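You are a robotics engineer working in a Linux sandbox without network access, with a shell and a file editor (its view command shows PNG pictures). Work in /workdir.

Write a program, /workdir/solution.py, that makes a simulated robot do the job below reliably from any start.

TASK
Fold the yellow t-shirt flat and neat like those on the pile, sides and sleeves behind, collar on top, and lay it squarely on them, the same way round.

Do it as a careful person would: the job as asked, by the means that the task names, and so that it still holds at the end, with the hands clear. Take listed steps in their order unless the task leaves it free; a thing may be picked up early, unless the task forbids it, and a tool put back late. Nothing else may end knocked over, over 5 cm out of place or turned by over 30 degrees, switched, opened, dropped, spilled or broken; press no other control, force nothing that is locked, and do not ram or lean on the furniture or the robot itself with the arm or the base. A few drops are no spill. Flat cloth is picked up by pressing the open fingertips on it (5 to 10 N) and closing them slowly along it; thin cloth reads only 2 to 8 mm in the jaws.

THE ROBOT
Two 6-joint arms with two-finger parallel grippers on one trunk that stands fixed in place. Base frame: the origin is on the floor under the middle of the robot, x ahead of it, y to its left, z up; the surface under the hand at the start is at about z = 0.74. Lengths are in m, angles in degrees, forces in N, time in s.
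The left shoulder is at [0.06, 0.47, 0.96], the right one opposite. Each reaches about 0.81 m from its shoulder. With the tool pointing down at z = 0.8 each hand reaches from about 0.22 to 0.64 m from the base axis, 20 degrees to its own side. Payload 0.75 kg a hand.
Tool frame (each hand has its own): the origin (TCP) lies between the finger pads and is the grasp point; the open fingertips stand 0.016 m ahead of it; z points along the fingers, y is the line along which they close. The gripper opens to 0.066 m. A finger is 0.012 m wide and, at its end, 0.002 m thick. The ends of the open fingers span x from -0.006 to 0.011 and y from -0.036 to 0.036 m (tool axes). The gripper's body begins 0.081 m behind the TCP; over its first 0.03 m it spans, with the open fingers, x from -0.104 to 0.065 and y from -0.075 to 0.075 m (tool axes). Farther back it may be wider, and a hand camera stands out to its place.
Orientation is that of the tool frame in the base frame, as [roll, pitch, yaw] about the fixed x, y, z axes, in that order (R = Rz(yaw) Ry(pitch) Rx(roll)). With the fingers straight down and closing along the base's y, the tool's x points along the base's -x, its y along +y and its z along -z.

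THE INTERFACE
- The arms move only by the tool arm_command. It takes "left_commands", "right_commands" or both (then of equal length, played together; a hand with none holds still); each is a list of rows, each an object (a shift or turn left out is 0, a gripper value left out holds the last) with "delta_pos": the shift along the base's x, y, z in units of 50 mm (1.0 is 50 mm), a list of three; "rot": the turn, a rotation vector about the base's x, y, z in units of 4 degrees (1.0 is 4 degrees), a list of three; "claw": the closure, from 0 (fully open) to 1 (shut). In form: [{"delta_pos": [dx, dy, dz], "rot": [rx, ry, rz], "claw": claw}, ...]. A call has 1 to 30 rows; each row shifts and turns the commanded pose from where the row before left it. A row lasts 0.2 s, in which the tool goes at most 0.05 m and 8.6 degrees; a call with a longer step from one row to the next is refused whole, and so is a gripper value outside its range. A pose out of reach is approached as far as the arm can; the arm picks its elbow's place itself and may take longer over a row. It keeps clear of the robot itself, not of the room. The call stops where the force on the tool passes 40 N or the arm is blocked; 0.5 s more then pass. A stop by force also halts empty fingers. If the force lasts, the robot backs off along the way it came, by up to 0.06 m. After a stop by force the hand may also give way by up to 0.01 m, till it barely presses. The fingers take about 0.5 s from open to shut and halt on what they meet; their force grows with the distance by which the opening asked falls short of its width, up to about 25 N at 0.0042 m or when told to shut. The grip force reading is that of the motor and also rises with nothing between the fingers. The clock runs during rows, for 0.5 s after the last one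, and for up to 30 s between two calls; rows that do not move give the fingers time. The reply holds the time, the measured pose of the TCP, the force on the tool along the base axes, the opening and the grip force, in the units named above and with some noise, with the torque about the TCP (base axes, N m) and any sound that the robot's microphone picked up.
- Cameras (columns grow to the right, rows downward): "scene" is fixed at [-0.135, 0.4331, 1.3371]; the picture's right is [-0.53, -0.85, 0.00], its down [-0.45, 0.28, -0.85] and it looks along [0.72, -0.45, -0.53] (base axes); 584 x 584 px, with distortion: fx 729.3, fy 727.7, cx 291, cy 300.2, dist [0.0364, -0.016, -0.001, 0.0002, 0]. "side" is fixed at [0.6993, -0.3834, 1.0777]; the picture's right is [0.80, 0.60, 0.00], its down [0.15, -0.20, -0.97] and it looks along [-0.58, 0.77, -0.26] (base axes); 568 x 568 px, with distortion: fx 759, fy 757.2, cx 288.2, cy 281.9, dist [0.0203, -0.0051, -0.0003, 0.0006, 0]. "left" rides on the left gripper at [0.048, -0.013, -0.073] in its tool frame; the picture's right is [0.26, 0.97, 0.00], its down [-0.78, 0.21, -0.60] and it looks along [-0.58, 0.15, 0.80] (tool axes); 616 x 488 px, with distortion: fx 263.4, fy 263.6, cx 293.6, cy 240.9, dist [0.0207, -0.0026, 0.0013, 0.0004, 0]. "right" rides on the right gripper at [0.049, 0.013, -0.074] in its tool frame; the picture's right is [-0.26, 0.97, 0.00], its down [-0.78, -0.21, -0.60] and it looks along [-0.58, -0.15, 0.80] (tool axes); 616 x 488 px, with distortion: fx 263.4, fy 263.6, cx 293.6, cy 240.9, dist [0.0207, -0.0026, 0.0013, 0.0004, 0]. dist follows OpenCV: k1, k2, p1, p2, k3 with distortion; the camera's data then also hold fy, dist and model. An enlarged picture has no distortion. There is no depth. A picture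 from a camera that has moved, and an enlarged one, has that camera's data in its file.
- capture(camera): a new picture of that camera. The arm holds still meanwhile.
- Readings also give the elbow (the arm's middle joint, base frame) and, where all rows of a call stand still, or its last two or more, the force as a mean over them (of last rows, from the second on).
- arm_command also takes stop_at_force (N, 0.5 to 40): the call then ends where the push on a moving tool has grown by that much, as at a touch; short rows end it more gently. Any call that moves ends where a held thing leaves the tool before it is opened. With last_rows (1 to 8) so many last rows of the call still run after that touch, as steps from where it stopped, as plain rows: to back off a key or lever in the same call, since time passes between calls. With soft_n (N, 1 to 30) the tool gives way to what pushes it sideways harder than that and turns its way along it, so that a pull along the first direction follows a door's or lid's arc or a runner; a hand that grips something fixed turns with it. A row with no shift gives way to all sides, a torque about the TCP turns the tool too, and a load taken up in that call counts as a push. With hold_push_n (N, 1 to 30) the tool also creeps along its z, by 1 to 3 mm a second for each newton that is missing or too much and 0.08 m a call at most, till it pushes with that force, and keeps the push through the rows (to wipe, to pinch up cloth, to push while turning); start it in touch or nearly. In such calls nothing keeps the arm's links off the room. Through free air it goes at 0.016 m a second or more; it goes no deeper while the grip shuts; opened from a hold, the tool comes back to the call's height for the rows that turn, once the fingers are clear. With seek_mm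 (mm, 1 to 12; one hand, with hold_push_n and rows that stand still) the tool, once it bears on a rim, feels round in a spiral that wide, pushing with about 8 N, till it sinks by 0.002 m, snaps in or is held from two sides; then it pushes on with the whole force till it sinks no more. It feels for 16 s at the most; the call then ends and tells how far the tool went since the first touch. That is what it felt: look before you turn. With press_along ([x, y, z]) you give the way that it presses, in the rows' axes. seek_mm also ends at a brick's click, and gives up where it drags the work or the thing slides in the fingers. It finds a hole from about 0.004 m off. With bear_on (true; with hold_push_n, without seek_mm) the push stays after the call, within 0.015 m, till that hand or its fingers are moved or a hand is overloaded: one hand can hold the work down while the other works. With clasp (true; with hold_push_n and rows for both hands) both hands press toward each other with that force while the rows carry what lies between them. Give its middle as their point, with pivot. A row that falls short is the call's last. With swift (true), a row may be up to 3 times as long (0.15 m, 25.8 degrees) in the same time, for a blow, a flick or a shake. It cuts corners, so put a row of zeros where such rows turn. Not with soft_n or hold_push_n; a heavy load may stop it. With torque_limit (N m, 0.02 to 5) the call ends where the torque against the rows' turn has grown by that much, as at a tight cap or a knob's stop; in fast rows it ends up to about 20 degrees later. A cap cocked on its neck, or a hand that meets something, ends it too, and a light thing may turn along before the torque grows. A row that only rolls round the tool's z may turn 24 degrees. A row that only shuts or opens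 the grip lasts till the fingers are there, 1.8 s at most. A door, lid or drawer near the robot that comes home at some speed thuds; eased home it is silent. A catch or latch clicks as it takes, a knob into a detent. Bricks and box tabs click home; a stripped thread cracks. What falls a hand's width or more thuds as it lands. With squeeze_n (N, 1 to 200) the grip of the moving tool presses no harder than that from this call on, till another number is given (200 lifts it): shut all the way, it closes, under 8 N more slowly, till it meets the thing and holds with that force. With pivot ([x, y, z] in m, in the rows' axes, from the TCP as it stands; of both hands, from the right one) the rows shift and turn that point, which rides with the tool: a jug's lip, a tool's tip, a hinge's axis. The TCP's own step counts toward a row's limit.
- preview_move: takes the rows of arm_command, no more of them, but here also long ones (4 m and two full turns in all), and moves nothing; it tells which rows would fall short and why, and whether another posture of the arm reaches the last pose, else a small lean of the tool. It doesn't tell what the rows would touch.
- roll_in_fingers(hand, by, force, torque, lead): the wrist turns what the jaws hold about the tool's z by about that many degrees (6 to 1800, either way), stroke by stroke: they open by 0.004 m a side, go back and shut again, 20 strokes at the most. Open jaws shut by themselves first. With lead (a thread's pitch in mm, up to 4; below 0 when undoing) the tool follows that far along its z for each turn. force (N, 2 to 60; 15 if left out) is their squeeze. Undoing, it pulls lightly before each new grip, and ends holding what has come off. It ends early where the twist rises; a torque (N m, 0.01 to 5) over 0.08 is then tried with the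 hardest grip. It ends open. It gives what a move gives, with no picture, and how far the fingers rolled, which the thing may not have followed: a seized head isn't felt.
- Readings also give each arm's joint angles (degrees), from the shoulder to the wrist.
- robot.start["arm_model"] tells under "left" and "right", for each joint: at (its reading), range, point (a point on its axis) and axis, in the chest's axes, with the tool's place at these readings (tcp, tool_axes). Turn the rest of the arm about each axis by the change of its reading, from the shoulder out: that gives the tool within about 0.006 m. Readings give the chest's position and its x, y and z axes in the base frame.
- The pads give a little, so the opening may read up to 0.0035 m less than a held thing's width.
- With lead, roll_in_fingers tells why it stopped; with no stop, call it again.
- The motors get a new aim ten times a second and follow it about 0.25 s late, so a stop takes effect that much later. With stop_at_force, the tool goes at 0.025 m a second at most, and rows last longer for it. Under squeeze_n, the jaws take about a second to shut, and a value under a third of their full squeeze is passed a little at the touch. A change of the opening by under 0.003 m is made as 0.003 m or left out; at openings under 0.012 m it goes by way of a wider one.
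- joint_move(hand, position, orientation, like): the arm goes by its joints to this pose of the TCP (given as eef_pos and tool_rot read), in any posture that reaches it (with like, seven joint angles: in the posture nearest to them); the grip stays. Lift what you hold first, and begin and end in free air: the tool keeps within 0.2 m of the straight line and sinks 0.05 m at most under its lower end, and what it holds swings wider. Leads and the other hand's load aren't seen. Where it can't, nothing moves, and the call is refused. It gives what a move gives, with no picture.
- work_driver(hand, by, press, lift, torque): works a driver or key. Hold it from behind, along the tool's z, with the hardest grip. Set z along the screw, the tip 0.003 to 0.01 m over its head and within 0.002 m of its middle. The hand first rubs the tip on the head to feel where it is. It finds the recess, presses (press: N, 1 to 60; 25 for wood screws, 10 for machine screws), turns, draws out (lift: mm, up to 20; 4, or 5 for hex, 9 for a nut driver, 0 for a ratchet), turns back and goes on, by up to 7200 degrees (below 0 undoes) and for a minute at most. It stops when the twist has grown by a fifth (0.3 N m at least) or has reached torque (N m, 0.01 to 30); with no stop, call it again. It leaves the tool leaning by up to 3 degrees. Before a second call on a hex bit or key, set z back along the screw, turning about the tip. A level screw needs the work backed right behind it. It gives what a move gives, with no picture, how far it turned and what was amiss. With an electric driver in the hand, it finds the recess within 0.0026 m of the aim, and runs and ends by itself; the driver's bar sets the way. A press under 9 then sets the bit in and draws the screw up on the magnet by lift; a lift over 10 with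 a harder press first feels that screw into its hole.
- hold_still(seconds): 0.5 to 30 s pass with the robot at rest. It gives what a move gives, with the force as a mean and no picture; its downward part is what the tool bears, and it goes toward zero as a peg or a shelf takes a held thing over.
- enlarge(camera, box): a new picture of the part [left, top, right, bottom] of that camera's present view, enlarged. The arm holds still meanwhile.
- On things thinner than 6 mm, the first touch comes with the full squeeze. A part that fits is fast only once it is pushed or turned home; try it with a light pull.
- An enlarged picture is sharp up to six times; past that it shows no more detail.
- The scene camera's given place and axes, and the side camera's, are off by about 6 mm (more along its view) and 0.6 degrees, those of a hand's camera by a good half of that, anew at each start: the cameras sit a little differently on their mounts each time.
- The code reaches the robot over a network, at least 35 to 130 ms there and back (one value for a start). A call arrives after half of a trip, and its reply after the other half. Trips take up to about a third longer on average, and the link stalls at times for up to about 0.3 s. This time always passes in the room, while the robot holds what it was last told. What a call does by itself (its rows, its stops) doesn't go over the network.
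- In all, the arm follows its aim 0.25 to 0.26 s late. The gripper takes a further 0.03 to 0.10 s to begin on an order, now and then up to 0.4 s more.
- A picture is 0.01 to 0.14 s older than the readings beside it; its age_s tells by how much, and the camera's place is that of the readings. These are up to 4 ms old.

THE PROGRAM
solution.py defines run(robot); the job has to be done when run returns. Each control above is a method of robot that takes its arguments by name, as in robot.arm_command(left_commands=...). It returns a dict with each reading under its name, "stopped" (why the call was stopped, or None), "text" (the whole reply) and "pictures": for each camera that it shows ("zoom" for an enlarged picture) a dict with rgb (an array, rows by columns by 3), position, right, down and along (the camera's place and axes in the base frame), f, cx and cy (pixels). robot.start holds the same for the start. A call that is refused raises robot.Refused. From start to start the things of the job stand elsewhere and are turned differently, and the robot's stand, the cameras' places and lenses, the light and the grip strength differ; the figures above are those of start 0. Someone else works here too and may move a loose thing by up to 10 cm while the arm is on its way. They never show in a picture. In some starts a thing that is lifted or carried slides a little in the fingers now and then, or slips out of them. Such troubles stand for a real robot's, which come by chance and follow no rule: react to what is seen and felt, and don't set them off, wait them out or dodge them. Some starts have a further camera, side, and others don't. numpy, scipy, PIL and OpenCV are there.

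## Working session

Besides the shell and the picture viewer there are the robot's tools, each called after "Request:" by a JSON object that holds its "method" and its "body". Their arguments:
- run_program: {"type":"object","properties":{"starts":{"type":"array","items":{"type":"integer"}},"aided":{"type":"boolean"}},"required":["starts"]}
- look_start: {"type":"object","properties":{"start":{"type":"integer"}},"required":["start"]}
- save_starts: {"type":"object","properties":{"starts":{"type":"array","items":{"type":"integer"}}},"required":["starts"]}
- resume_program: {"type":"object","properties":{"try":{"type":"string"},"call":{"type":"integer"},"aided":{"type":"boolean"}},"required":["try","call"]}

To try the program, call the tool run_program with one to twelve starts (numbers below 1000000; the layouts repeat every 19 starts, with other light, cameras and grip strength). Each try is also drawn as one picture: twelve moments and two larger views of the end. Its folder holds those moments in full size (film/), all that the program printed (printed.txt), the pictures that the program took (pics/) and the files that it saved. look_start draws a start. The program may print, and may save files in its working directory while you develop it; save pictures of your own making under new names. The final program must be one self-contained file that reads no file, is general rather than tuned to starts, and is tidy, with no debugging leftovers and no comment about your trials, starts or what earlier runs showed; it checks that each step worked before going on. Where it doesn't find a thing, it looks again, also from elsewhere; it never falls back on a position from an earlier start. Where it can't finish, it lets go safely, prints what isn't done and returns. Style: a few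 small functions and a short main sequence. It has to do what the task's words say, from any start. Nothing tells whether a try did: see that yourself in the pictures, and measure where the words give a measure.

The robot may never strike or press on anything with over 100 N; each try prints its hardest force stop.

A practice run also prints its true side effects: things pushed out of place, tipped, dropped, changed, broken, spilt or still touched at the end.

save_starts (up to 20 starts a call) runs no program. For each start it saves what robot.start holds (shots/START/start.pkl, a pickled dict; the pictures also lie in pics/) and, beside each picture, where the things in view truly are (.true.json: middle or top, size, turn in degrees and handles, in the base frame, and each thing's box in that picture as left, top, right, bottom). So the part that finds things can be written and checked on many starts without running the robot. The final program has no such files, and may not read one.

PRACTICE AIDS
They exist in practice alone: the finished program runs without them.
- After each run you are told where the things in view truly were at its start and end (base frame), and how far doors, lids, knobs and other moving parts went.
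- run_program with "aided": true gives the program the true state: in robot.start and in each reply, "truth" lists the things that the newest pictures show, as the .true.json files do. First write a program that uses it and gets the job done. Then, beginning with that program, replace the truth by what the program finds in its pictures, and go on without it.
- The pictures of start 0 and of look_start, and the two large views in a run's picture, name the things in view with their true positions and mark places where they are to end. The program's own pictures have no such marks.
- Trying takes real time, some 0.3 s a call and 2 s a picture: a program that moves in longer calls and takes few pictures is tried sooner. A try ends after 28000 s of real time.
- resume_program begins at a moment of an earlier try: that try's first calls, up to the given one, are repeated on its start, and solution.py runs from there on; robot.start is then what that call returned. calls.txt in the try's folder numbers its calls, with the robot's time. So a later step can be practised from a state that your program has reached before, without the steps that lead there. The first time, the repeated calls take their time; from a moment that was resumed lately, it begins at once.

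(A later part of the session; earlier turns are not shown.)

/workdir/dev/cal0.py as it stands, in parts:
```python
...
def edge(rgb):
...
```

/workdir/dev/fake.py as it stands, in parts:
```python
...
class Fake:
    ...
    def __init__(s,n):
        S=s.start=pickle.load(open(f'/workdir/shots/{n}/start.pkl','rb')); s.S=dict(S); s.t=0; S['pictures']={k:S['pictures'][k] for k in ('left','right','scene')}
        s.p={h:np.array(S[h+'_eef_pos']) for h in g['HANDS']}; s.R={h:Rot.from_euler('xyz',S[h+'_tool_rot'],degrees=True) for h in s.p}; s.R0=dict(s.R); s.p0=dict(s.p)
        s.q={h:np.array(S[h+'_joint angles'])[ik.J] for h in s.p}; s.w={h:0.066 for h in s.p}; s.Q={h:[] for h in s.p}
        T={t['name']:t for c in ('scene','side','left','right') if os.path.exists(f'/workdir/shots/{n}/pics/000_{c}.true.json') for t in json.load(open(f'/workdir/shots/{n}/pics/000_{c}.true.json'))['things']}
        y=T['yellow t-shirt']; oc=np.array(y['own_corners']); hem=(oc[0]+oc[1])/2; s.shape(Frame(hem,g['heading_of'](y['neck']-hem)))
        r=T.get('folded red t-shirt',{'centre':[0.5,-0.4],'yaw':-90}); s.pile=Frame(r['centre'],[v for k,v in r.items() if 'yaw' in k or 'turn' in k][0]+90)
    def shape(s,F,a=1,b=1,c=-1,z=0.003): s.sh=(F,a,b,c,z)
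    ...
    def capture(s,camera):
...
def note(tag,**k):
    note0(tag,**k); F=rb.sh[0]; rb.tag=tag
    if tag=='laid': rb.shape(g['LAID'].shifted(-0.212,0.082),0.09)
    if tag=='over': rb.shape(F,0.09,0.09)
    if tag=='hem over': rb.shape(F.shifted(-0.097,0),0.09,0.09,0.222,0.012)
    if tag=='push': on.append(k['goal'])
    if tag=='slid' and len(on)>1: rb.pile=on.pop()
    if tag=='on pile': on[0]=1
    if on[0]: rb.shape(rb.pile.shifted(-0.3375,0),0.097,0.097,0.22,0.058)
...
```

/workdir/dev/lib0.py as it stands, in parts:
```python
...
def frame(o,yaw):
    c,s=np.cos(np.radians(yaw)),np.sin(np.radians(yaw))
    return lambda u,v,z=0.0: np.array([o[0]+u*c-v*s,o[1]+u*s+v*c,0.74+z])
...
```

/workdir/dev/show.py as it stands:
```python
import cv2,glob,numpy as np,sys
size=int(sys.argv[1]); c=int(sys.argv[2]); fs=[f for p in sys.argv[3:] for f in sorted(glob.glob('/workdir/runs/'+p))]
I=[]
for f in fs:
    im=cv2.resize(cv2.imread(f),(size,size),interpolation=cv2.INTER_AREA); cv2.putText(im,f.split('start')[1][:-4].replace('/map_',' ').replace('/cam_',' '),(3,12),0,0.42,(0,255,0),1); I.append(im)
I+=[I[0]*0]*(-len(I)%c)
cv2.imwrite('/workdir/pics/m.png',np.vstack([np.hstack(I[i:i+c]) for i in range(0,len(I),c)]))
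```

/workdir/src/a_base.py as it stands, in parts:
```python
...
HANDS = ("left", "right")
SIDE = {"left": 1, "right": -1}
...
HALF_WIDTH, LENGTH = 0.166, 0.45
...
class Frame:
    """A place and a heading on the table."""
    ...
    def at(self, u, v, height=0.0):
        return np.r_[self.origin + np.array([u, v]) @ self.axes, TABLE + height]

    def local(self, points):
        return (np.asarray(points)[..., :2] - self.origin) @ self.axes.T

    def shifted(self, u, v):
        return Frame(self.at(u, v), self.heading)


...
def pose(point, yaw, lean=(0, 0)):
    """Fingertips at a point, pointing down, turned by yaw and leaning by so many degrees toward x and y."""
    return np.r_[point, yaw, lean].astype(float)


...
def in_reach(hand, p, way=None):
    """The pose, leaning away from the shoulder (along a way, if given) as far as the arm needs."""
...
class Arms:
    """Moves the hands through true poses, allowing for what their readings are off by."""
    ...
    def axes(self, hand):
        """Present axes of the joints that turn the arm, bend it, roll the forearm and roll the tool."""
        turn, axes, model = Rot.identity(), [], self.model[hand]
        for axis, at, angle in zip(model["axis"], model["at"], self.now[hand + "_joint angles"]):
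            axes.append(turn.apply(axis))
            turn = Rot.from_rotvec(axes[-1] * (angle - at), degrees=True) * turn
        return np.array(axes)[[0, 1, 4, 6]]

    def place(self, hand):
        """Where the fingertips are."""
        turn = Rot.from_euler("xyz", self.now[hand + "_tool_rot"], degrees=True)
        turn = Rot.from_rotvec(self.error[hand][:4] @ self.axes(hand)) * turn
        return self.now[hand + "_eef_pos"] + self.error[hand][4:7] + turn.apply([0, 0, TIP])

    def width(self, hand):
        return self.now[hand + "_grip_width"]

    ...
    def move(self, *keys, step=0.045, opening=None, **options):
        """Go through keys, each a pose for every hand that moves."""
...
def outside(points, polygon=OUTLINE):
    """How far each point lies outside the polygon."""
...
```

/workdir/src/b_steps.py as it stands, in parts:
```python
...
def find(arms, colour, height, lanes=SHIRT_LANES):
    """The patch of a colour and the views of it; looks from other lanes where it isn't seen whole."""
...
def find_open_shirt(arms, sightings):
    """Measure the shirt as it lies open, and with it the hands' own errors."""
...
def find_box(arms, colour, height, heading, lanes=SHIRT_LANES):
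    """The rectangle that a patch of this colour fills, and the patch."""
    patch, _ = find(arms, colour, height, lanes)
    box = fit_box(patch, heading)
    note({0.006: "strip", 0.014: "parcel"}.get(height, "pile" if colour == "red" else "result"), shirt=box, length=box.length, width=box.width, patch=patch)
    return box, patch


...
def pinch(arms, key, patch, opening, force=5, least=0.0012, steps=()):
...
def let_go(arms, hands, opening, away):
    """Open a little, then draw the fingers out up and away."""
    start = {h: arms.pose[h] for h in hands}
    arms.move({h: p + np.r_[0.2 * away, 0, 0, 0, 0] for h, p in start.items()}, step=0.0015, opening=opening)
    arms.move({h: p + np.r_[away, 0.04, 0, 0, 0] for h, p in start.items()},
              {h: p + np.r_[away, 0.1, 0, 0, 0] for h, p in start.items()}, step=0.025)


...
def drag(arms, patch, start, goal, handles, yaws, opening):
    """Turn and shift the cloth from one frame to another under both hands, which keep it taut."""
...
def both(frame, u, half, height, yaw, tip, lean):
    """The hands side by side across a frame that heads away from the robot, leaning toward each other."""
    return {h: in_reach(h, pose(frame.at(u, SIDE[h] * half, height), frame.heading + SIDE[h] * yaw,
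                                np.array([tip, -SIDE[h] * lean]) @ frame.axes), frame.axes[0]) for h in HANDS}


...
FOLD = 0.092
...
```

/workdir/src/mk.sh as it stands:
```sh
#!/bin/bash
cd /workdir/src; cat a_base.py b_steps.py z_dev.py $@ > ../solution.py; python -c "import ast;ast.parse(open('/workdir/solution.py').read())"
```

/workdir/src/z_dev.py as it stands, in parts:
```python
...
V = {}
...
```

View /workdir/pics/m.png

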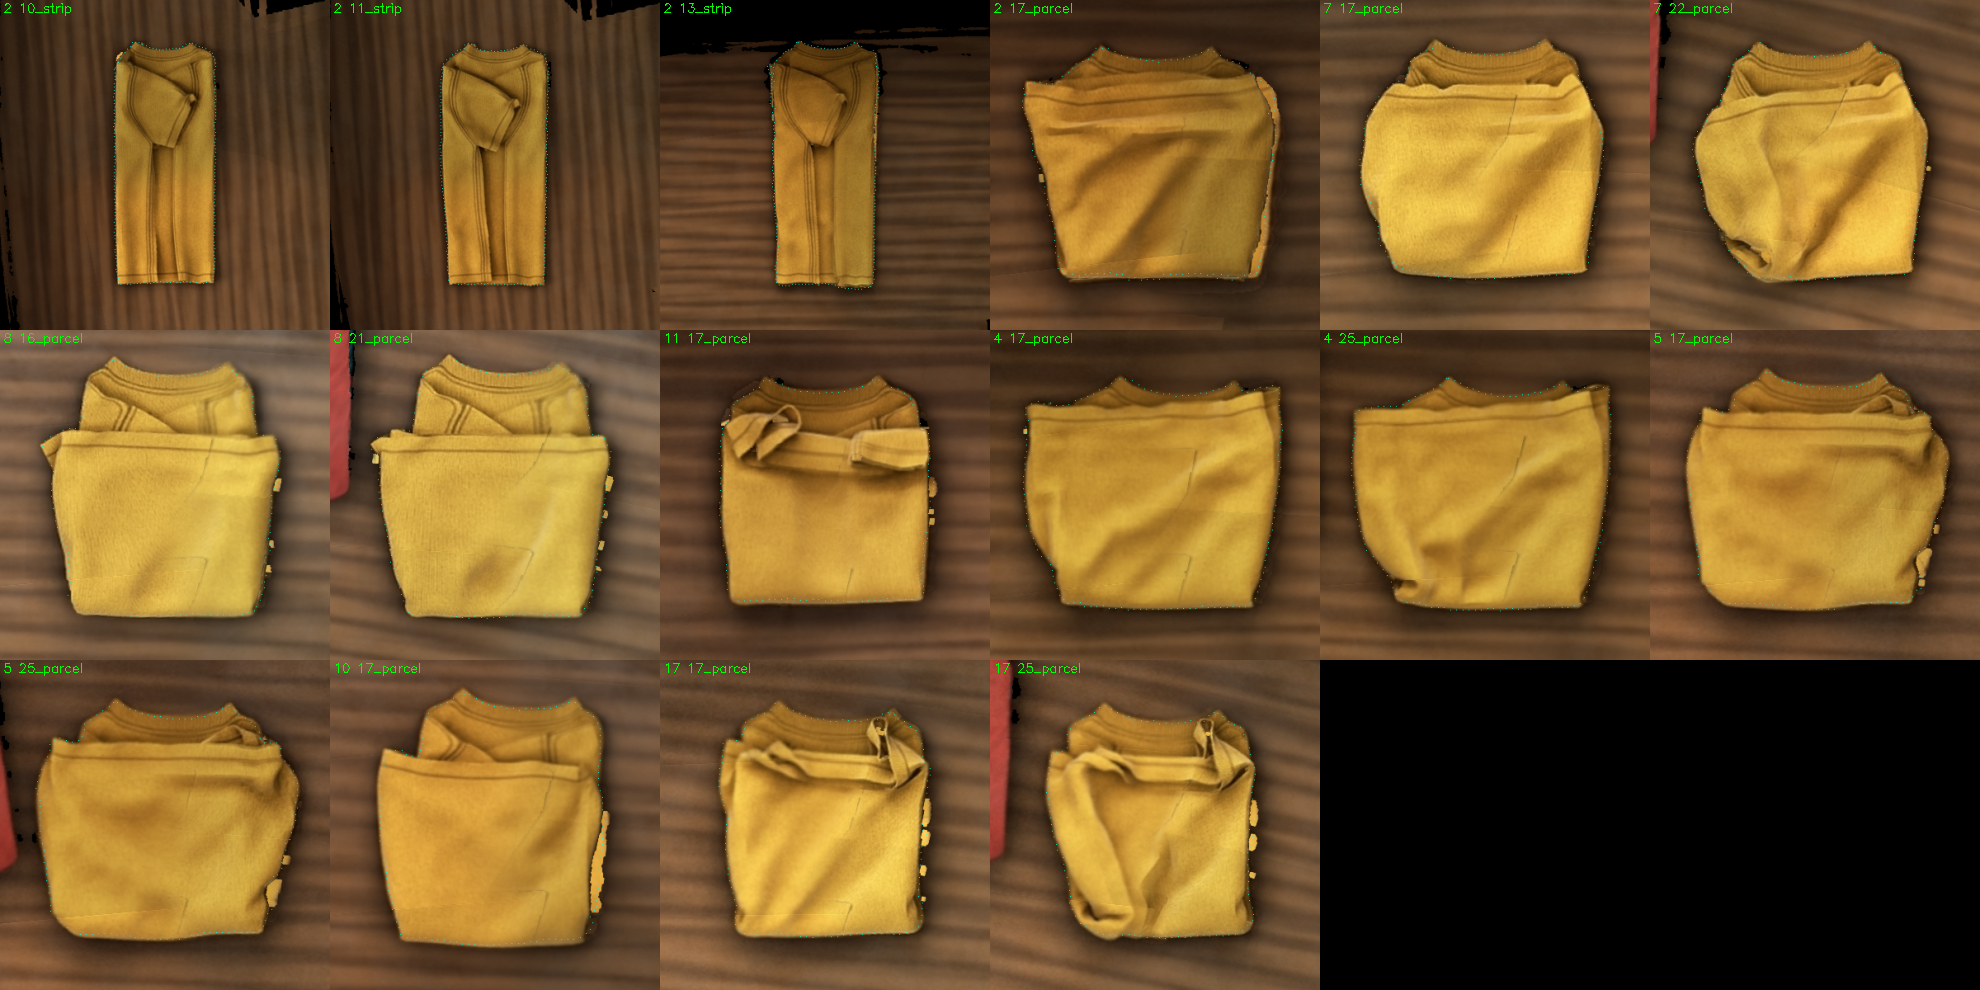

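```bash
cd /workdir; ls runs | tr '\n' ' ' | tail -c 900; echo; for r in 021 022 023 024 025; do for d in runs/${r}_*; do echo $d $(ls $d | grep map_ | tr '\n' ' '); done; done; cat src/x3.py
```

```text
002_start1 003_start9 004_start7 005_start14 005_start7 005_start9 006_start7 007_start7 008_start7 009_start7 010_start7 011_start7 012_start7 013_start7 014_start7 015_start7 016_start0 016_start11 016_start14 016_start18 016_start2 016_start4 016_start5 016_start8 017_start0 017_start11 017_start14 017_start18 017_start2 017_start4 017_start5 017_start8 019_start11 019_start13 019_start15 019_start18 019_start2 019_start7 019_start8 020_start0 020_start1 020_start10 020_start12 020_start14 020_start16 020_start17 020_start3 020_start4 020_start5 020_start6 020_start9 021_start1 022_start12 023_start12 024_start12 025_start12 026_start0 026_start10 026_start11 026_start13 026_start15 026_start17 026_start18 026_start2 026_start4 026_start5 026_start7 026_start8 
runs/021_start1 map_01_parcel.png map_03_parcel.png
runs/022_start12 map_01_parcel.png map_06_parcel.png map_07_pile.png map_09_pile.png
runs/023_start12 map_01_parcel.png map_02_parcel.png map_07_parcel.png map_08_pile.png map_09_parcel.png map_14_result.png
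runs/024_start12 map_01_parcel.png map_07_parcel.png
runs/025_start12 map_01_parcel.png

def variants(n): return dict(bite=0.04,inn=0.012)
SNAP=('flip up','flip mid','flip end'); HAND_SNAP=('flip up',)
def flip(arms, parcel, length, width, patch, goal):
    s = 1 if abs((parcel.heading+180)%360-180)<90 else -1
    G = Frame(parcel.origin, (parcel.heading+90)%180-90)
    half=width/2-0.016
    def key(F,u,height,tip=0,half=half+0.002):
        return {h: in_reach(h,pose(F.at(s*u,SIDE[h]*half,height),F.heading-90*SIDE[h],np.array([s*tip,-25*SIDE[h]])@F.axes)) for h in HANDS}
    u0=V['inn']-length/2
    pinch(arms,key(G,u0,0.008,5,half),patch,V['bite'])
    arms.move(key(G,u0+0.025,0.10),key(G,u0+0.08,0.19),key(G,u0+0.10,0.26),step=0.035)
    note('flip up',widths=[arms.width(h) for h in HANDS],z=[arms.place(h)[2] for h in HANDS])
    L=length
    arms.move(key(goal,-L/2-0.03,0.25),key(goal,-L/2-0.01,L-0.025),key(goal,-L/2+0.11,0.125),step=0.03)
    note('flip mid')
    arms.move(key(goal,L/2-0.05,0.045),key(goal,L/2-0.02,0.014),step=0.025)
    note('flip end',widths=[arms.width(h) for h in HANDS],miss=[arms.place(h)-arms.pose[h][:3] for h in HANDS])
    let_go(arms,HANDS,0.03,0.025*s*goal.axes[0])

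def dev_run(robot):
    arms=resumed(robot)
    def parcel_of(heading):
        patch,_=find(arms,'yellow',0.012); box,length,width=fit_box(patch,heading); note('parcel',shirt=box,length=length,width=width,patch=patch); return box,length,width,patch
    box,length,width,patch=parcel_of(19)
    def key(u,height,out=0): return {h: in_reach(h,pose(box.at(u,SIDE[h]*(width/2-0.008+out),height),box.heading,-30*SIDE[h]*box.axes[1])) for h in HANDS}
    for u in (0.055,0.025):
        k=key(u,0.012); arms.move(key(u,0.05),opening=0.035); arms.move(key(u,0.016)); arms.trim(k); arms.touch(k,5)
        arms.press(k,5,{'claw':1}); note('pinch',widths=[arms.width(h) for h in HANDS])
        arms.move(key(u,0.008,0.004),step=0.002,opening=0.03); arms.move(key(u,0.02,0.03),key(u,0.06,0.03),step=0.02)
    box,length,width,patch=parcel_of(19)
    flip(arms,box,length,width,patch,Frame((0.43,0.03),15))
    box,length,width,patch=parcel_of(190)
```

```bash
cd /workdir; python dev/show.py 400 4 '021*/map*parcel*' '022*/map*parcel*' '023*/map*parcel*' '023*/map*result*' '024*/map*07*' '022*/map*09*' '022*/cam_scene*'
```

```text
(no output)
```

View /workdir/pics/m.png

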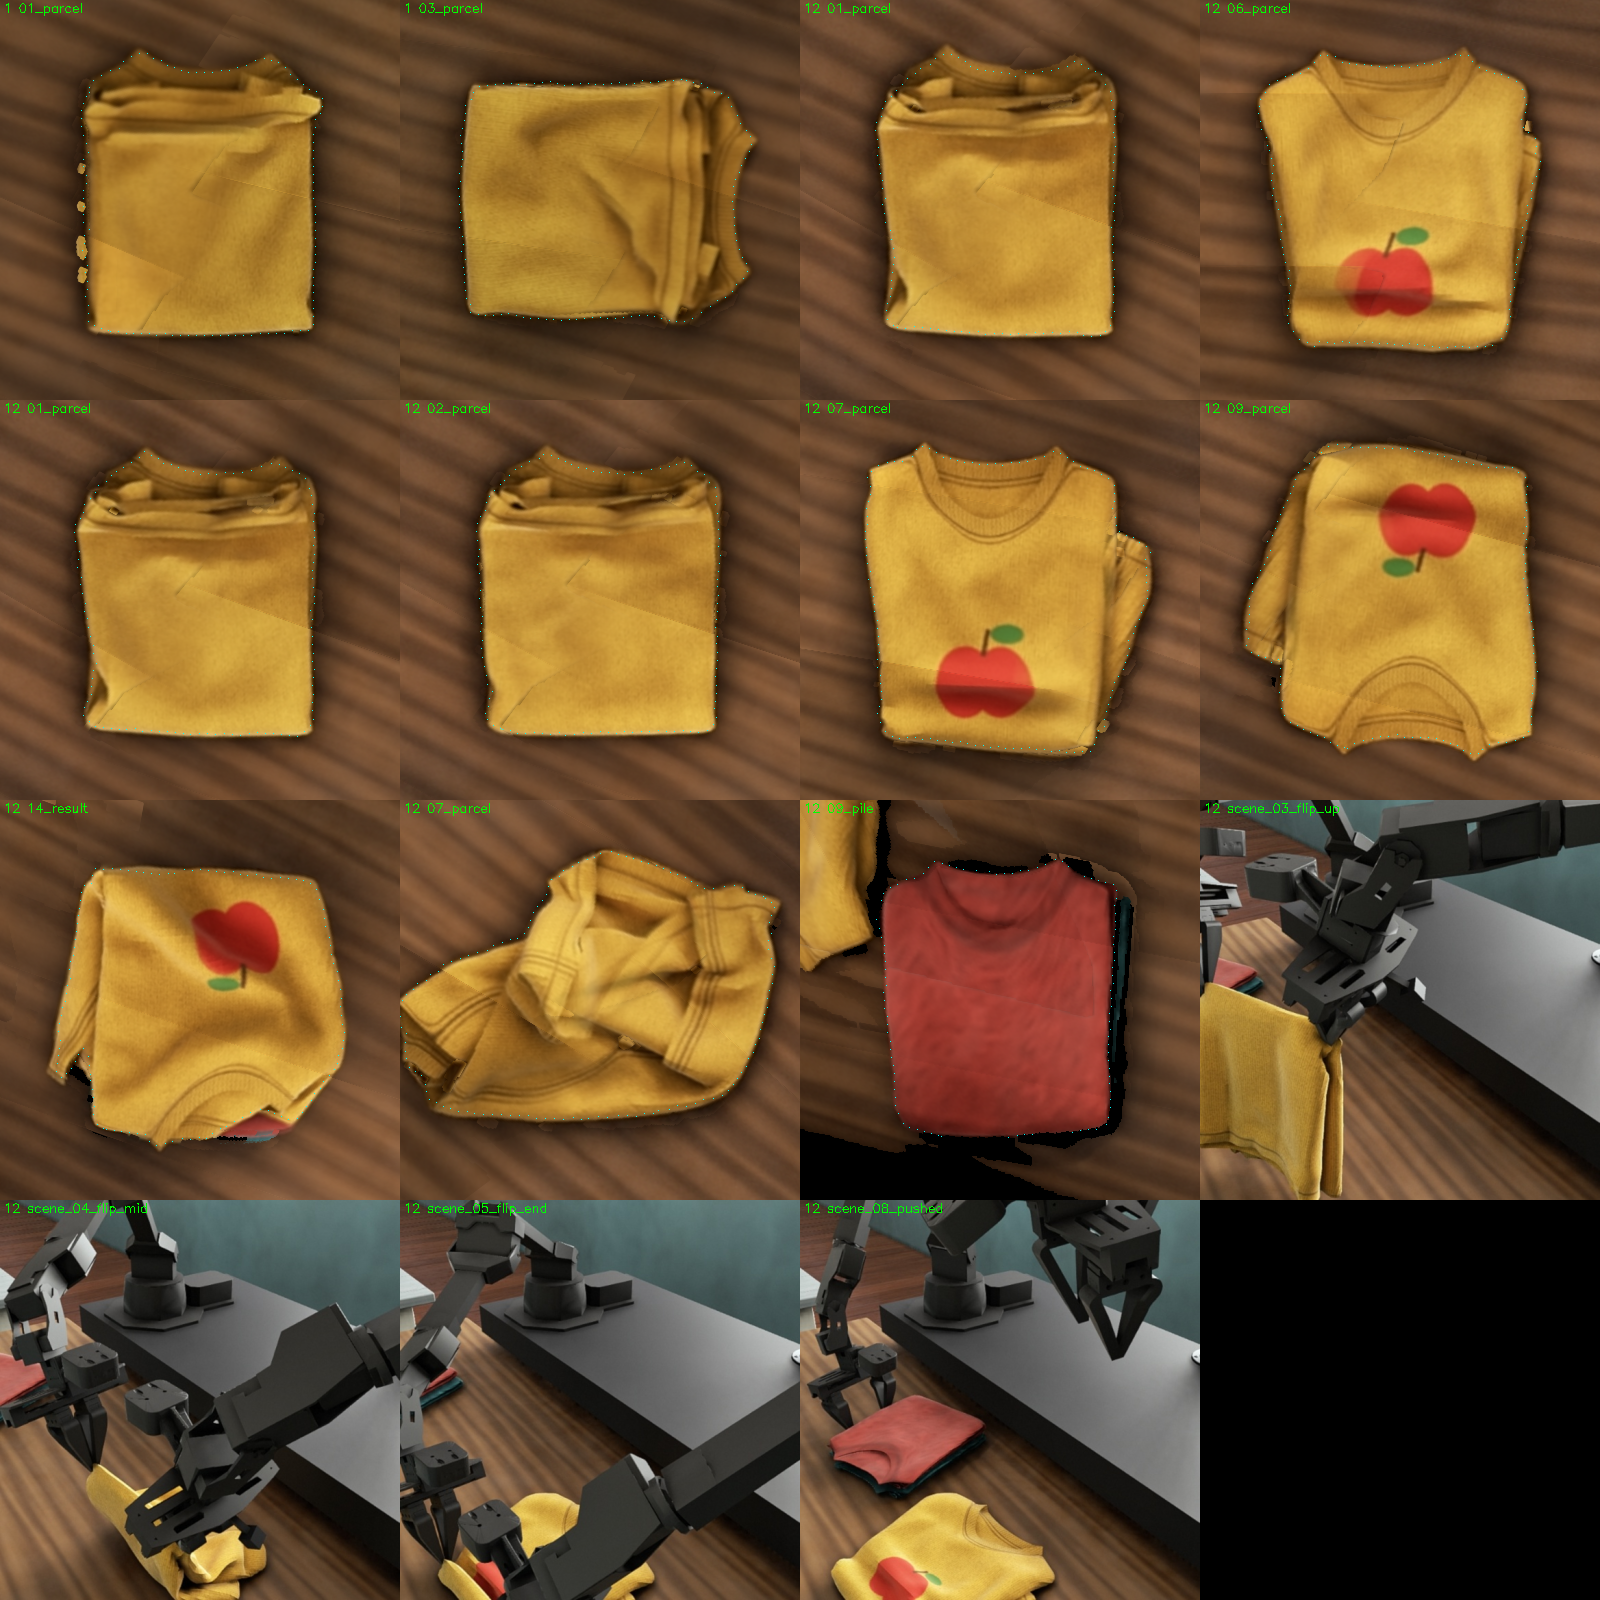

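```bash
cd /workdir/src; cp b_steps.py b_s1.py; cat > y1.py <<'E'

def variants(n):
    S=[2,7,8,11,13,15,18,0,4,5,10,17]; i=S.index(n) if n in S else 0
    return dict(bite=[0.045,0.06][i%2],force=[6,10][i//2%2],span=[0.147,0.147,0.12][i%3],path=i//4%3,ush=[0.395,0.405][i//6],z=i//3%2)
SNAP=('hang1','hang2','turn2')
MID=0.212
def fit_half(patch, heading):
    points = patch.edge[::2]
    def misfit(x):
        uv = Frame(x, x[2]).local(points)
        return np.maximum(outside(uv), x[3] - uv[:, 0])
    guess = Frame(patch.centre, heading)
    x = np.r_[guess.at(guess.local(points)[:, 0].max() - LENGTH, 0)[:2], heading, MID]
    for soft in (0.01, 0.002):
        x = least_squares(misfit, x, x_scale=[0.01, 0.01, 2, 0.01], loss="cauchy", f_scale=soft).x
    return Frame(x, x[2]), x[3]

def find_half(arms, heading):
    patch, _ = find(arms, "yellow", 0.005)
    shirt, fold = fit_half(patch, heading)
    note("half", shirt=shirt, fold=fold, patch=patch)
    return shirt, fold, patch

def dev_run(robot):
    arms = Arms(robot)
    shirt, patch = find_open_shirt(arms, [])
    span = V['span']
    pinch(arms, both(shirt, MID, span, 0.003, -90, 0, 8), patch, 0.045, 6, 0)
    goal = Frame((0.33, 0.08), 0)
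    def key(frame, u, height, tip=0): return both(frame, u, span + 0.002, height, -90, tip, 8)
    arms.move(key(shirt, MID + 0.03, 0.13), key(goal, 0.24, [0.27, 0.27, 0.235][V['path']]), step=0.04)
    note('hang1', widths=[arms.width(h) for h in HANDS], z=[arms.place(h)[2] for h in HANDS])
    path = [((0.23, 0.225), (0.03, 0.042)), ((0.22, 0.205), (0.13, 0.155), (0.03, 0.05)), ((0.2, 0.19), (0.12, 0.14), (0.03, 0.05))][V['path']]
    arms.move(*[key(goal, u, h, 10) for u, h in path], key(goal, 0, 0.012, 10), step=0.03)
    let_go(arms, HANDS, 0.025, -0.012 * goal.axes[0])
    shirt, fold, patch = find_half(arms, 0)
    drag(arms, patch, shirt.shifted(0.33, 0), Frame((0.47, 0.08), -90), {"left": (-0.06, 0.11), "right": (0.04, -0.11)}, {"left": 20, "right": 20}, 0.03)
    shirt, fold, patch = find_half(arms, -90)
    ends = {"left": fold + 0.02, "right": V['ush']}
    def line(frame, v, height, tip=0, taut=0.002):
        return {h: in_reach(h, pose(frame.at(u - SIDE[h] * taut, v, height), frame.heading, np.array([SIDE[h] * 10, tip]) @ frame.axes), frame.axes[1]) for h, u in ends.items()}
    pinch(arms, line(shirt, -FOLD, 0.005, 0, 0), patch, V['bite'], V['force'], 0)
    goal = Frame((0.43, 0), -90).shifted(-0.33, 0)
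    arms.move(line(shirt, -FOLD + 0.03, 0.15), line(goal, -0.08, 0.38), step=0.04)
    note('hang2', widths=[arms.width(h) for h in HANDS], z=[arms.place(h)[2] for h in HANDS])
    if V['z']: arms.move(line(goal, -0.07, 0.33), line(goal, 0.02, 0.245), line(goal, 0.11, 0.17), step=0.03)
    else: arms.move(line(goal, -0.07, 0.335), line(goal, 0.095, 0.175), step=0.03)
    note('turn2', widths=[arms.width(h) for h in HANDS], z=[arms.place(h)[2] for h in HANDS])
    arms.move(line(goal, 0.05, 0.13, 10), line(goal, -0.055, 0.05, 15), line(goal, -0.085, 0.018, 15), step=0.03)
    let_go(arms, HANDS, 0.03, -0.015 * goal.axes[1])
    find_box(arms, "yellow", 0.016, -90)
    for cam in ('scene', 'side'):
        if cam in robot.start['pictures']: cv2.imwrite('cam_%s_99_end.jpg' % cam, robot.capture(camera=cam)['pictures'][cam]['rgb'][:, :, ::-1])
E
./mk.sh y1.py; cd ../dev; python - <<'E'
s=open('fake.py').read()
s=s.replace("    if tag=='push':","    if tag=='hang1': rb.shape(Frame((0.33-0.212,0.08),0),1,1,0.212)\n    if tag=='turn2': rb.shape(Frame((0.43,0),-90).shifted(-0.33,0),0.09,0.09,0.212,0.016)\n    if tag=='push':")
open('fake.py','w').write(s)
E
for n in 2 11 15; do SING=1 python fake.py $n | head; done; cut -c1-150 /tmp/fk/log.txt
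```

```text
EXC KeyError('scene')
left [ 21.   1.  45. -16.  18. -66.] [ 59.  62. 130.  13. 112.  61.] t 69
right [ 27.   2.  45. -21.  29. -57.] [ 60.  61. 106.  10. 111. 161.] t 69
EXC KeyError('scene')
left [ 16.   1.  45. -16.  18. -83.] [ 57.  62. 130.  13. 112.  60.] t 72
right [ 38.  17.  45. -21.  29. -44.] [ 60.  62. 102.  10. 111. 160.] t 72
EXC KeyError('scene')
left [ 21.   3.  45. -16.  20. -63.] [ 57.  62. 126.  13. 112.  60.] t 69
right [ 30.   5.  45. -29.  29. -85.] [ 61.  61. 102.  10. 111. 160.] t 69
V {'bite': 0.06, 'force': 6, 'span': 0.12, 'path': 1, 'ush': 0.395, 'z': 1}
#12 t7 open: shirt=(0.254 -0.139 21.0) misfit=0.0016 error=0.0016
   ERR [[-0.0002,-0.0013,-0.0003,-0.0011,-0.0002,-0.0008,-0.0007,0.0001,-0.0002,0.0009],[0.0006,0.0006,-0.0007,-0.001,0.0002,0.0008,-0.0009,-0.0002,-0
#18 t12 pinch: widths=[0.0045,0.0045] miss=[[-0.0,-0.0,0.004],[-0.0,0.0,0.004]]
#19 t15 hang1: widths=[0.0045,0.0045] z=[1.01,1.01]
#31 t27 half: shirt=(0.117 0.079 -0.1) fold=0.2146
#37 t37 slid: z=[0.749,0.749] f=[[0.0,0.0,9.0],[0.0,0.0,9.0]]
#47 t44 half: shirt=(0.469 0.409 -89.9) fold=0.2136
#53 t51 pinch: widths=[0.0045,0.0045] miss=[[-0.0,-0.0,0.004],[-0.0,0.0,0.004]]
#54 t54 hang2: widths=[0.0045,0.0045] z=[1.12,1.12]
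#55 t57 turn2: widths=[0.0045,0.0045] z=[0.91,0.91]
#67 t69 result: shirt=(0.431 0.004 -90.1) length=0.2239 width=0.1774
   PILE []
Traceback (most recent call last):
  File "/workdir/solution.py", line 734, in run
    try: (dev_run if 'dev_run' in globals() else _run)(robot)
         ~~~~~~~~~~~~~~~~~~~~~~~~~~~~~~~~~~~~~~~~~~~~~^^^^^^^
  File "/workdir/solution.py", line 789, in dev_run
    if cam in robot.start['pictures']: cv2.imwrite('cam_%s_99_end.jpg' % cam, robot.capture(camera=cam)['pictures'][cam]['rgb'][:, :, ::-1])
                                                                              ~~~~~~~~~~~~~^^^^^^^^^^^^
  File "/workdir/dev/fake.py", line 31, in capture
    h=camera; P=dict(s.start['pictures'][h]); T=s.R[h]*s.R0[h].inv(); P['position']=s.p[h]+T.apply(P['position']-s.p0[h]); P['dist']=np.zeros(5)
                                                ~~~^^^
KeyError: 'scene'

wall 3
```

Request:
{"method": "run_program", "body": {"starts": [2,7,8,11,13,15,18,0,4,5,10,17], "aided": true}}

```text
start 2: the program ran to its end; ended at 90 s after 82 calls; force stops 0; side effects: none; picture: runs/027_start2/film.png
truly, at the start (base frame, m): yellow t-shirt middle [0.457, -0.081, 0.742], its own corners (two of the hem, then the upper outer ends) [[0.254, 0.119, 0.742], [0.203, -0.21, 0.742], [0.532, -0.348, 0.743], [0.609, 0.151, 0.743]], the middle of its top edge [0.658, -0.112, 0.742], 100% lying open; folded red t-shirt middle [0.335, -0.563, 0.771], turned -84.0 degrees; folded teal t-shirt middle [0.335, -0.556, 0.75], turned -86.0 degrees
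truly, at the end (base frame, m): yellow t-shirt middle [0.412, 0.008, 0.755], its own corners (two of the hem, then the upper outer ends) [[0.394, -0.071, 0.742], [0.383, -0.076, 0.746], [0.456, -0.004, 0.753], [0.378, -0.046, 0.741]], the middle of its top edge [0.409, -0.108, 0.742], 28% lying open

start 7: the program ran to its end; ended at 89 s after 83 calls; force stops 0; side effects: none; picture: runs/027_start7/film.png
truly, at the start (base frame, m): yellow t-shirt middle [0.467, 0.076, 0.742], its own corners (two of the hem, then the upper outer ends) [[0.277, 0.289, 0.742], [0.205, -0.036, 0.742], [0.524, -0.196, 0.743], [0.634, 0.297, 0.743]], the middle of its top edge [0.665, 0.031, 0.742], 100% lying open; folded red t-shirt middle [0.358, -0.32, 0.771], turned -85.0 degrees; folded teal t-shirt middle [0.358, -0.315, 0.75], turned -88.0 degrees
truly, at the end (base frame, m): yellow t-shirt middle [0.413, 0.013, 0.751], its own corners (two of the hem, then the upper outer ends) [[0.413, -0.074, 0.741], [0.371, -0.07, 0.742], [0.459, -0.006, 0.749], [0.366, -0.027, 0.741]], the middle of its top edge [0.414, -0.103, 0.742], 28% lying open; folded red t-shirt middle [0.358, -0.32, 0.771], turned -85.0 degrees; folded teal t-shirt middle [0.358, -0.315, 0.75], turned -88.0 degrees

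start 8: the program ran to its end; ended at 85 s after 83 calls; force stops 0; side effects: none; picture: runs/027_start8/film.png
truly, at the start (base frame, m): yellow t-shirt middle [0.465, 0.096, 0.742], its own corners (two of the hem, then the upper outer ends) [[0.242, 0.273, 0.742], [0.226, -0.059, 0.742], [0.567, -0.162, 0.743], [0.592, 0.342, 0.743]], the middle of its top edge [0.668, 0.086, 0.742], 100% lying open; folded red t-shirt middle [0.384, -0.378, 0.771], turned -58.0 degrees; folded teal t-shirt middle [0.379, -0.379, 0.75], turned -61.0 degrees
truly, at the end (base frame, m): yellow t-shirt middle [0.413, 0.019, 0.755], its own corners (two of the hem, then the upper outer ends) [[0.389, -0.058, 0.741], [0.408, -0.061, 0.744], [0.454, -0.016, 0.756], [0.379, 0.004, 0.741]], the middle of its top edge [0.414, -0.102, 0.742], 27% lying open; folded red t-shirt middle [0.384, -0.378, 0.771], turned -58.0 degrees

start 11: the program ran to its end; ended at 86 s after 82 calls; force stops 0; side effects: none; picture: runs/027_start11/film.png
truly, at the start (base frame, m): yellow t-shirt middle [0.497, 0.162, 0.742], its own corners (two of the hem, then the upper outer ends) [[0.273, 0.337, 0.742], [0.259, 0.005, 0.742], [0.602, -0.095, 0.743], [0.622, 0.409, 0.743]], the middle of its top edge [0.7, 0.153, 0.742], 100% lying open; folded red t-shirt middle [0.43, -0.306, 0.771], turned -72.0 degrees; folded teal t-shirt middle [0.428, -0.3, 0.75], turned -75.0 degrees
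truly, at the end (base frame, m): yellow t-shirt middle [0.408, 0.026, 0.753], its own corners (two of the hem, then the upper outer ends) [[0.416, -0.058, 0.742], [0.397, -0.031, 0.75], [0.458, -0.021, 0.749], [0.356, 0.017, 0.741]], the middle of its top edge [0.427, -0.101, 0.742], 29% lying open; folded red t-shirt middle [0.43, -0.306, 0.771], turned -72.0 degrees; folded teal t-shirt middle [0.428, -0.3, 0.75], turned -75.0 degrees

start 13: the program ran to its end; ended at 92 s after 84 calls; force stops 0; side effects: none; picture: runs/027_start13/film.png
truly, at the start (base frame, m): yellow t-shirt middle [0.442, -0.027, 0.742], its own corners (two of the hem, then the upper outer ends) [[0.217, 0.148, 0.742], [0.204, -0.185, 0.742], [0.547, -0.284, 0.743], [0.567, 0.22, 0.743]], the middle of its top edge [0.645, -0.035, 0.742], 100% lying open; folded red t-shirt middle [0.425, -0.459, 0.771], turned -99.0 degrees; folded teal t-shirt middle [0.423, -0.46, 0.75], turned -102.0 degrees
truly, at the end (base frame, m): yellow t-shirt middle [0.411, 0.011, 0.754], its own corners (two of the hem, then the upper outer ends) [[0.39, -0.076, 0.741], [0.396, -0.071, 0.748], [0.462, -0.01, 0.749], [0.371, -0.009, 0.741]], the middle of its top edge [0.423, -0.108, 0.742], 25% lying open

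start 15: the program ran to its end; ended at 91 s after 83 calls; force stops 0; side effects: none; picture: runs/027_start15/film.png
truly, at the start (base frame, m): yellow t-shirt middle [0.47, -0.056, 0.742], its own corners (two of the hem, then the upper outer ends) [[0.194, 0.017, 0.742], [0.313, -0.294, 0.742], [0.667, -0.251, 0.743], [0.486, 0.221, 0.743]], the middle of its top edge [0.659, 0.017, 0.742], 100% lying open; folded red t-shirt middle [0.5, -0.512, 0.771], turned -97.0 degrees; folded teal t-shirt middle [0.498, -0.514, 0.75], turned -99.0 degrees
truly, at the end (base frame, m): yellow t-shirt middle [0.413, 0.003, 0.753], its own corners (two of the hem, then the upper outer ends) [[0.424, -0.099, 0.742], [0.402, -0.076, 0.751], [0.461, -0.003, 0.763], [0.366, -0.066, 0.741]], the middle of its top edge [0.424, -0.111, 0.749], 27% lying open

start 18: the program ran to its end; ended at 91 s after 82 calls; force stops 0; side effects: none; picture: runs/027_start18/film.png
truly, at the start (base frame, m): yellow t-shirt middle [0.468, 0.099, 0.742], its own corners (two of the hem, then the upper outer ends) [[0.227, 0.251, 0.742], [0.248, -0.081, 0.742], [0.598, -0.145, 0.743], [0.566, 0.358, 0.743]], the middle of its top edge [0.671, 0.112, 0.742], 100% lying open
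truly, at the end (base frame, m): yellow t-shirt middle [0.409, 0.017, 0.755], its own corners (two of the hem, then the upper outer ends) [[0.394, -0.067, 0.741], [0.387, -0.068, 0.744], [0.461, -0.015, 0.757], [0.359, -0.011, 0.741]], the middle of its top edge [0.422, -0.097, 0.744], 26% lying open; folded red t-shirt middle [0.563, -0.354, 0.771], turned -114.0 degrees; folded teal t-shirt middle [0.561, -0.345, 0.75], turned -117.0 degrees

start 0: the program ran to its end; ended at 90 s after 83 calls; force stops 0; side effects: none; picture: runs/027_start0/film.png
truly, at the start (base frame, m): yellow t-shirt middle [0.449, 0.121, 0.742], its own corners (two of the hem, then the upper outer ends) [[0.229, 0.302, 0.742], [0.207, -0.03, 0.742], [0.547, -0.139, 0.743], [0.58, 0.365, 0.743]], the middle of its top edge [0.652, 0.107, 0.742], 100% lying open
truly, at the end (base frame, m): yellow t-shirt middle [0.41, 0.016, 0.754], its own corners (two of the hem, then the upper outer ends) [[0.414, -0.071, 0.742], [0.391, -0.073, 0.747], [0.469, -0.009, 0.75], [0.362, -0.018, 0.741]], the middle of its top edge [0.401, -0.101, 0.744], 27% lying open; folded red t-shirt middle [0.517, -0.366, 0.771], turned -92.0 degrees; folded teal t-shirt middle [0.515, -0.365, 0.75], turned -95.0 degrees

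start 4: the program ran to its end; ended at 89 s after 84 calls; force stops 0; side effects: none; picture: runs/027_start4/film.png
truly, at the start (base frame, m): yellow t-shirt middle [0.452, 0.077, 0.742], its own corners (two of the hem, then the upper outer ends) [[0.234, 0.26, 0.742], [0.209, -0.072, 0.742], [0.548, -0.184, 0.743], [0.585, 0.32, 0.743]], the middle of its top edge [0.654, 0.061, 0.742], 100% lying open
truly, at the end (base frame, m): yellow t-shirt middle [0.414, 0.05, 0.756], its own corners (two of the hem, then the upper outer ends) [[0.351, 0.065, 0.742], [0.455, 0.04, 0.752], [0.461, -0.012, 0.747], [0.36, 0.007, 0.741]], the middle of its top edge [0.417, -0.1, 0.742], 30% lying open; folded red t-shirt middle [0.516, -0.344, 0.771], turned -63.0 degrees; folded teal t-shirt middle [0.512, -0.345, 0.75], turned -66.0 degrees

start 5: the program ran to its end; ended at 91 s after 82 calls; force stops 0; side effects: none; picture: runs/027_start5/film.png
truly, at the start (base frame, m): yellow t-shirt middle [0.461, -0.064, 0.742], its own corners (two of the hem, then the upper outer ends) [[0.253, 0.131, 0.742], [0.21, -0.199, 0.742], [0.542, -0.329, 0.743], [0.607, 0.171, 0.743]], the middle of its top edge [0.662, -0.09, 0.742], 100% lying open
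truly, at the end (base frame, m): yellow t-shirt middle [0.405, 0.018, 0.755], its own corners (two of the hem, then the upper outer ends) [[0.415, -0.056, 0.742], [0.385, -0.05, 0.747], [0.449, -0.028, 0.762], [0.364, -0.008, 0.741]], the middle of its top edge [0.414, -0.107, 0.742], 29% lying open

start 10: the program ran to its end; ended at 86 s after 83 calls; force stops 0; side effects: none; picture: runs/027_start10/film.png
truly, at the start (base frame, m): yellow t-shirt middle [0.424, 0.115, 0.742], its own corners (two of the hem, then the upper outer ends) [[0.181, 0.265, 0.742], [0.205, -0.067, 0.742], [0.557, -0.128, 0.743], [0.521, 0.375, 0.743]], the middle of its top edge [0.627, 0.13, 0.742], 100% lying open; folded red t-shirt middle [0.33, -0.399, 0.771], turned -86.0 degrees; folded teal t-shirt middle [0.331, -0.394, 0.75], turned -89.0 degrees
truly, at the end (base frame, m): yellow t-shirt middle [0.412, 0.005, 0.754], its own corners (two of the hem, then the upper outer ends) [[0.379, -0.056, 0.741], [0.39, -0.112, 0.747], [0.469, -0.041, 0.749], [0.36, -0.001, 0.741]], the middle of its top edge [0.438, -0.11, 0.742], 26% lying open

start 17: the program ran to its end; ended at 92 s after 83 calls; force stops 0; side effects: none; picture: runs/027_start17/film.png
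truly, at the start (base frame, m): yellow t-shirt middle [0.469, 0.026, 0.742], its own corners (two of the hem, then the upper outer ends) [[0.316, 0.268, 0.742], [0.192, -0.041, 0.742], [0.48, -0.25, 0.743], [0.67, 0.217, 0.743]], the middle of its top edge [0.657, -0.05, 0.742], 100% lying open; folded red t-shirt middle [0.502, -0.394, 0.771], turned -76.0 degrees; folded teal t-shirt middle [0.501, -0.385, 0.75], turned -79.0 degrees
truly, at the end (base frame, m): yellow t-shirt middle [0.406, 0.018, 0.753], its own corners (two of the hem, then the upper outer ends) [[0.399, -0.066, 0.742], [0.38, -0.057, 0.743], [0.453, -0.02, 0.749], [0.364, 0.007, 0.741]], the middle of its top edge [0.412, -0.103, 0.742], 27% lying open; folded red t-shirt middle [0.502, -0.394, 0.771], turned -76.0 degrees
```

```bash
cd /workdir; for s in 2 7 8 11 13 15 18 0 4 5 10 17; do echo == $s $(head -1 runs/027_start$s/log.txt | tr -d "'" | cut -c1-130); grep -E '^#.*(pinch|hang2|result)|NOTE' runs/027_start$s/log.txt | cut -c1-80 | sed 's/miss.*//' | tr '\n' ' '; echo; grep TRUE runs/027_start$s/log.txt | tail -1 | sed 's/.*top/top/'; done; python dev/show.py 400 4 '027*/map*result*'
```

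```text
== 2 V {bite: 0.045, force: 6, span: 0.147, path: 0, ush: 0.395, z: 0}
#20 t21 pinch: widths=[0.0034,0.0042]  #62 t70 pinch: widths=[0.0072,0.0067]  #63 t73 hang2: widths=[0.0043,0.0065] z=[1.1144,1.1002] #80 t89 result: shirt=(0.413 0.006 -87.9) length=0.2318 width=0.171 
top 0.777
== 7 V {bite: 0.06, force: 6, span: 0.147, path: 0, ush: 0.395, z: 0}
#21 t19 pinch: widths=[0.0034,0.0019]  #63 t70 pinch: widths=[0.0061,0.0067]  #64 t72 hang2: widths=[0.0051,0.0067] z=[1.1128,1.0992] #81 t88 result: shirt=(0.414 0.004 -89.1) length=0.2211 width=0.1869 
top 0.775
== 8 V {bite: 0.045, force: 10, span: 0.12, path: 0, ush: 0.395, z: 0}
#21 t21 pinch: widths=[0.0037,0.0039]  #63 t66 pinch: widths=[0.0046,0.0045]  #64 t69 hang2: widths=[0.0045,0.0043] z=[1.1099,1.0939] #81 t84 result: shirt=(0.418 0.008 -92.1) length=0.2307 width=0.1676 
top 0.785
== 11 V {bite: 0.06, force: 10, span: 0.147, path: 0, ush: 0.395, z: 1}
#21 t21 pinch: widths=[0.0051,0.0029]  #62 t67 pinch: widths=[0.0072,0.0049]  #63 t70 hang2: widths=[0.0069,0.0047] z=[1.1085,1.093] #80 t85 result: shirt=(0.407 0.017 -89.6) length=0.235 width=0.1701 
top 0.779
== 13 V {bite: 0.045, force: 6, span: 0.147, path: 1, ush: 0.395, z: 1}
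#21 t22 pinch: widths=[0.0029,0.0064]  #64 t73 pinch: widths=[0.0029,0.0077]  #65 t76 hang2: widths=[0.0026,0.0077] z=[1.1112,1.1009] #82 t92 result: shirt=(0.411 0.002 -90.7) length=0.2253 width=0.1639 
top 0.777
== 15 V {bite: 0.06, force: 6, span: 0.12, path: 1, ush: 0.395, z: 1}
#20 t21 pinch: widths=[0.0074,0.0075]  #63 t72 pinch: widths=[0.007,0.0079]  #64 t75 hang2: widths=[0.0067,0.0072] z=[1.1102,1.0959] #81 t90 result: shirt=(0.416 -0.001 -84.6) length=0.2286 width=0.1737 
top 0.777
== 18 V {bite: 0.045, force: 10, span: 0.147, path: 1, ush: 0.405, z: 0}
#21 t22 pinch: widths=[0.0056,0.0034]  #62 t72 pinch: widths=[0.0087,0.0081]  #63 t75 hang2: widths=[0.0047,0.005] z=[1.1114,1.094] #80 t91 result: shirt=(0.410 0.007 -90.5) length=0.2252 width=0.1662 
top 0.778
== 0 V {bite: 0.06, force: 10, span: 0.147, path: 1, ush: 0.405, z: 0}
#21 t19 pinch: widths=[0.0036,0.0034]  #63 t70 pinch: widths=[0.005,0.0067]  #64 t73 hang2: widths=[0.0048,0.0064] z=[1.1099,1.0946] #81 t89 result: shirt=(0.414 0.007 -89.3) length=0.2226 width=0.1726 
top 0.788
== 4 V {bite: 0.045, force: 6, span: 0.12, path: 2, ush: 0.405, z: 0}
#21 t22 pinch: widths=[0.0042,0.0077]  #64 t71 pinch: widths=[0.0055,0.0053]  #65 t73 hang2: widths=[0.0055,0.0046] z=[1.1129,1.0999] #82 t88 result: shirt=(0.401 0.024 -89.2) length=0.2597 width=0.169 
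top 0.793
== 5 V {bite: 0.06, force: 6, span: 0.147, path: 2, ush: 0.405, z: 1}
#21 t23 pinch: widths=[0.0038,0.0042]  #62 t71 pinch: widths=[0.0067,0.004]  #63 t74 hang2: widths=[0.0067,0.0038] z=[1.1127,1.1026] #80 t90 result: shirt=(0.403 0.011 -92.9) length=0.2331 width=0.1781 
top 0.785
== 10 V {bite: 0.045, force: 10, span: 0.147, path: 2, ush: 0.405, z: 1}
#21 t21 pinch: widths=[0.0053,0.005]  #63 t67 pinch: widths=[0.002,0.0053]  #64 t70 hang2: widths=[0.002,0.0053] z=[1.1105,1.0943] #81 t85 result: shirt=(0.414 0.003 -86.2) length=0.2284 width=0.1565 
top 0.775
== 17 V {bite: 0.06, force: 10, span: 0.12, path: 2, ush: 0.405, z: 1}
#21 t22 pinch: widths=[0.0058,0.0031]  #63 t73 pinch: widths=[0.0072,0.0077]  #64 t76 hang2: widths=[0.0067,0.0065] z=[1.1097,1.0942] #81 t92 result: shirt=(0.407 0.007 -91.6) length=0.2278 width=0.1719 
top 0.774
```

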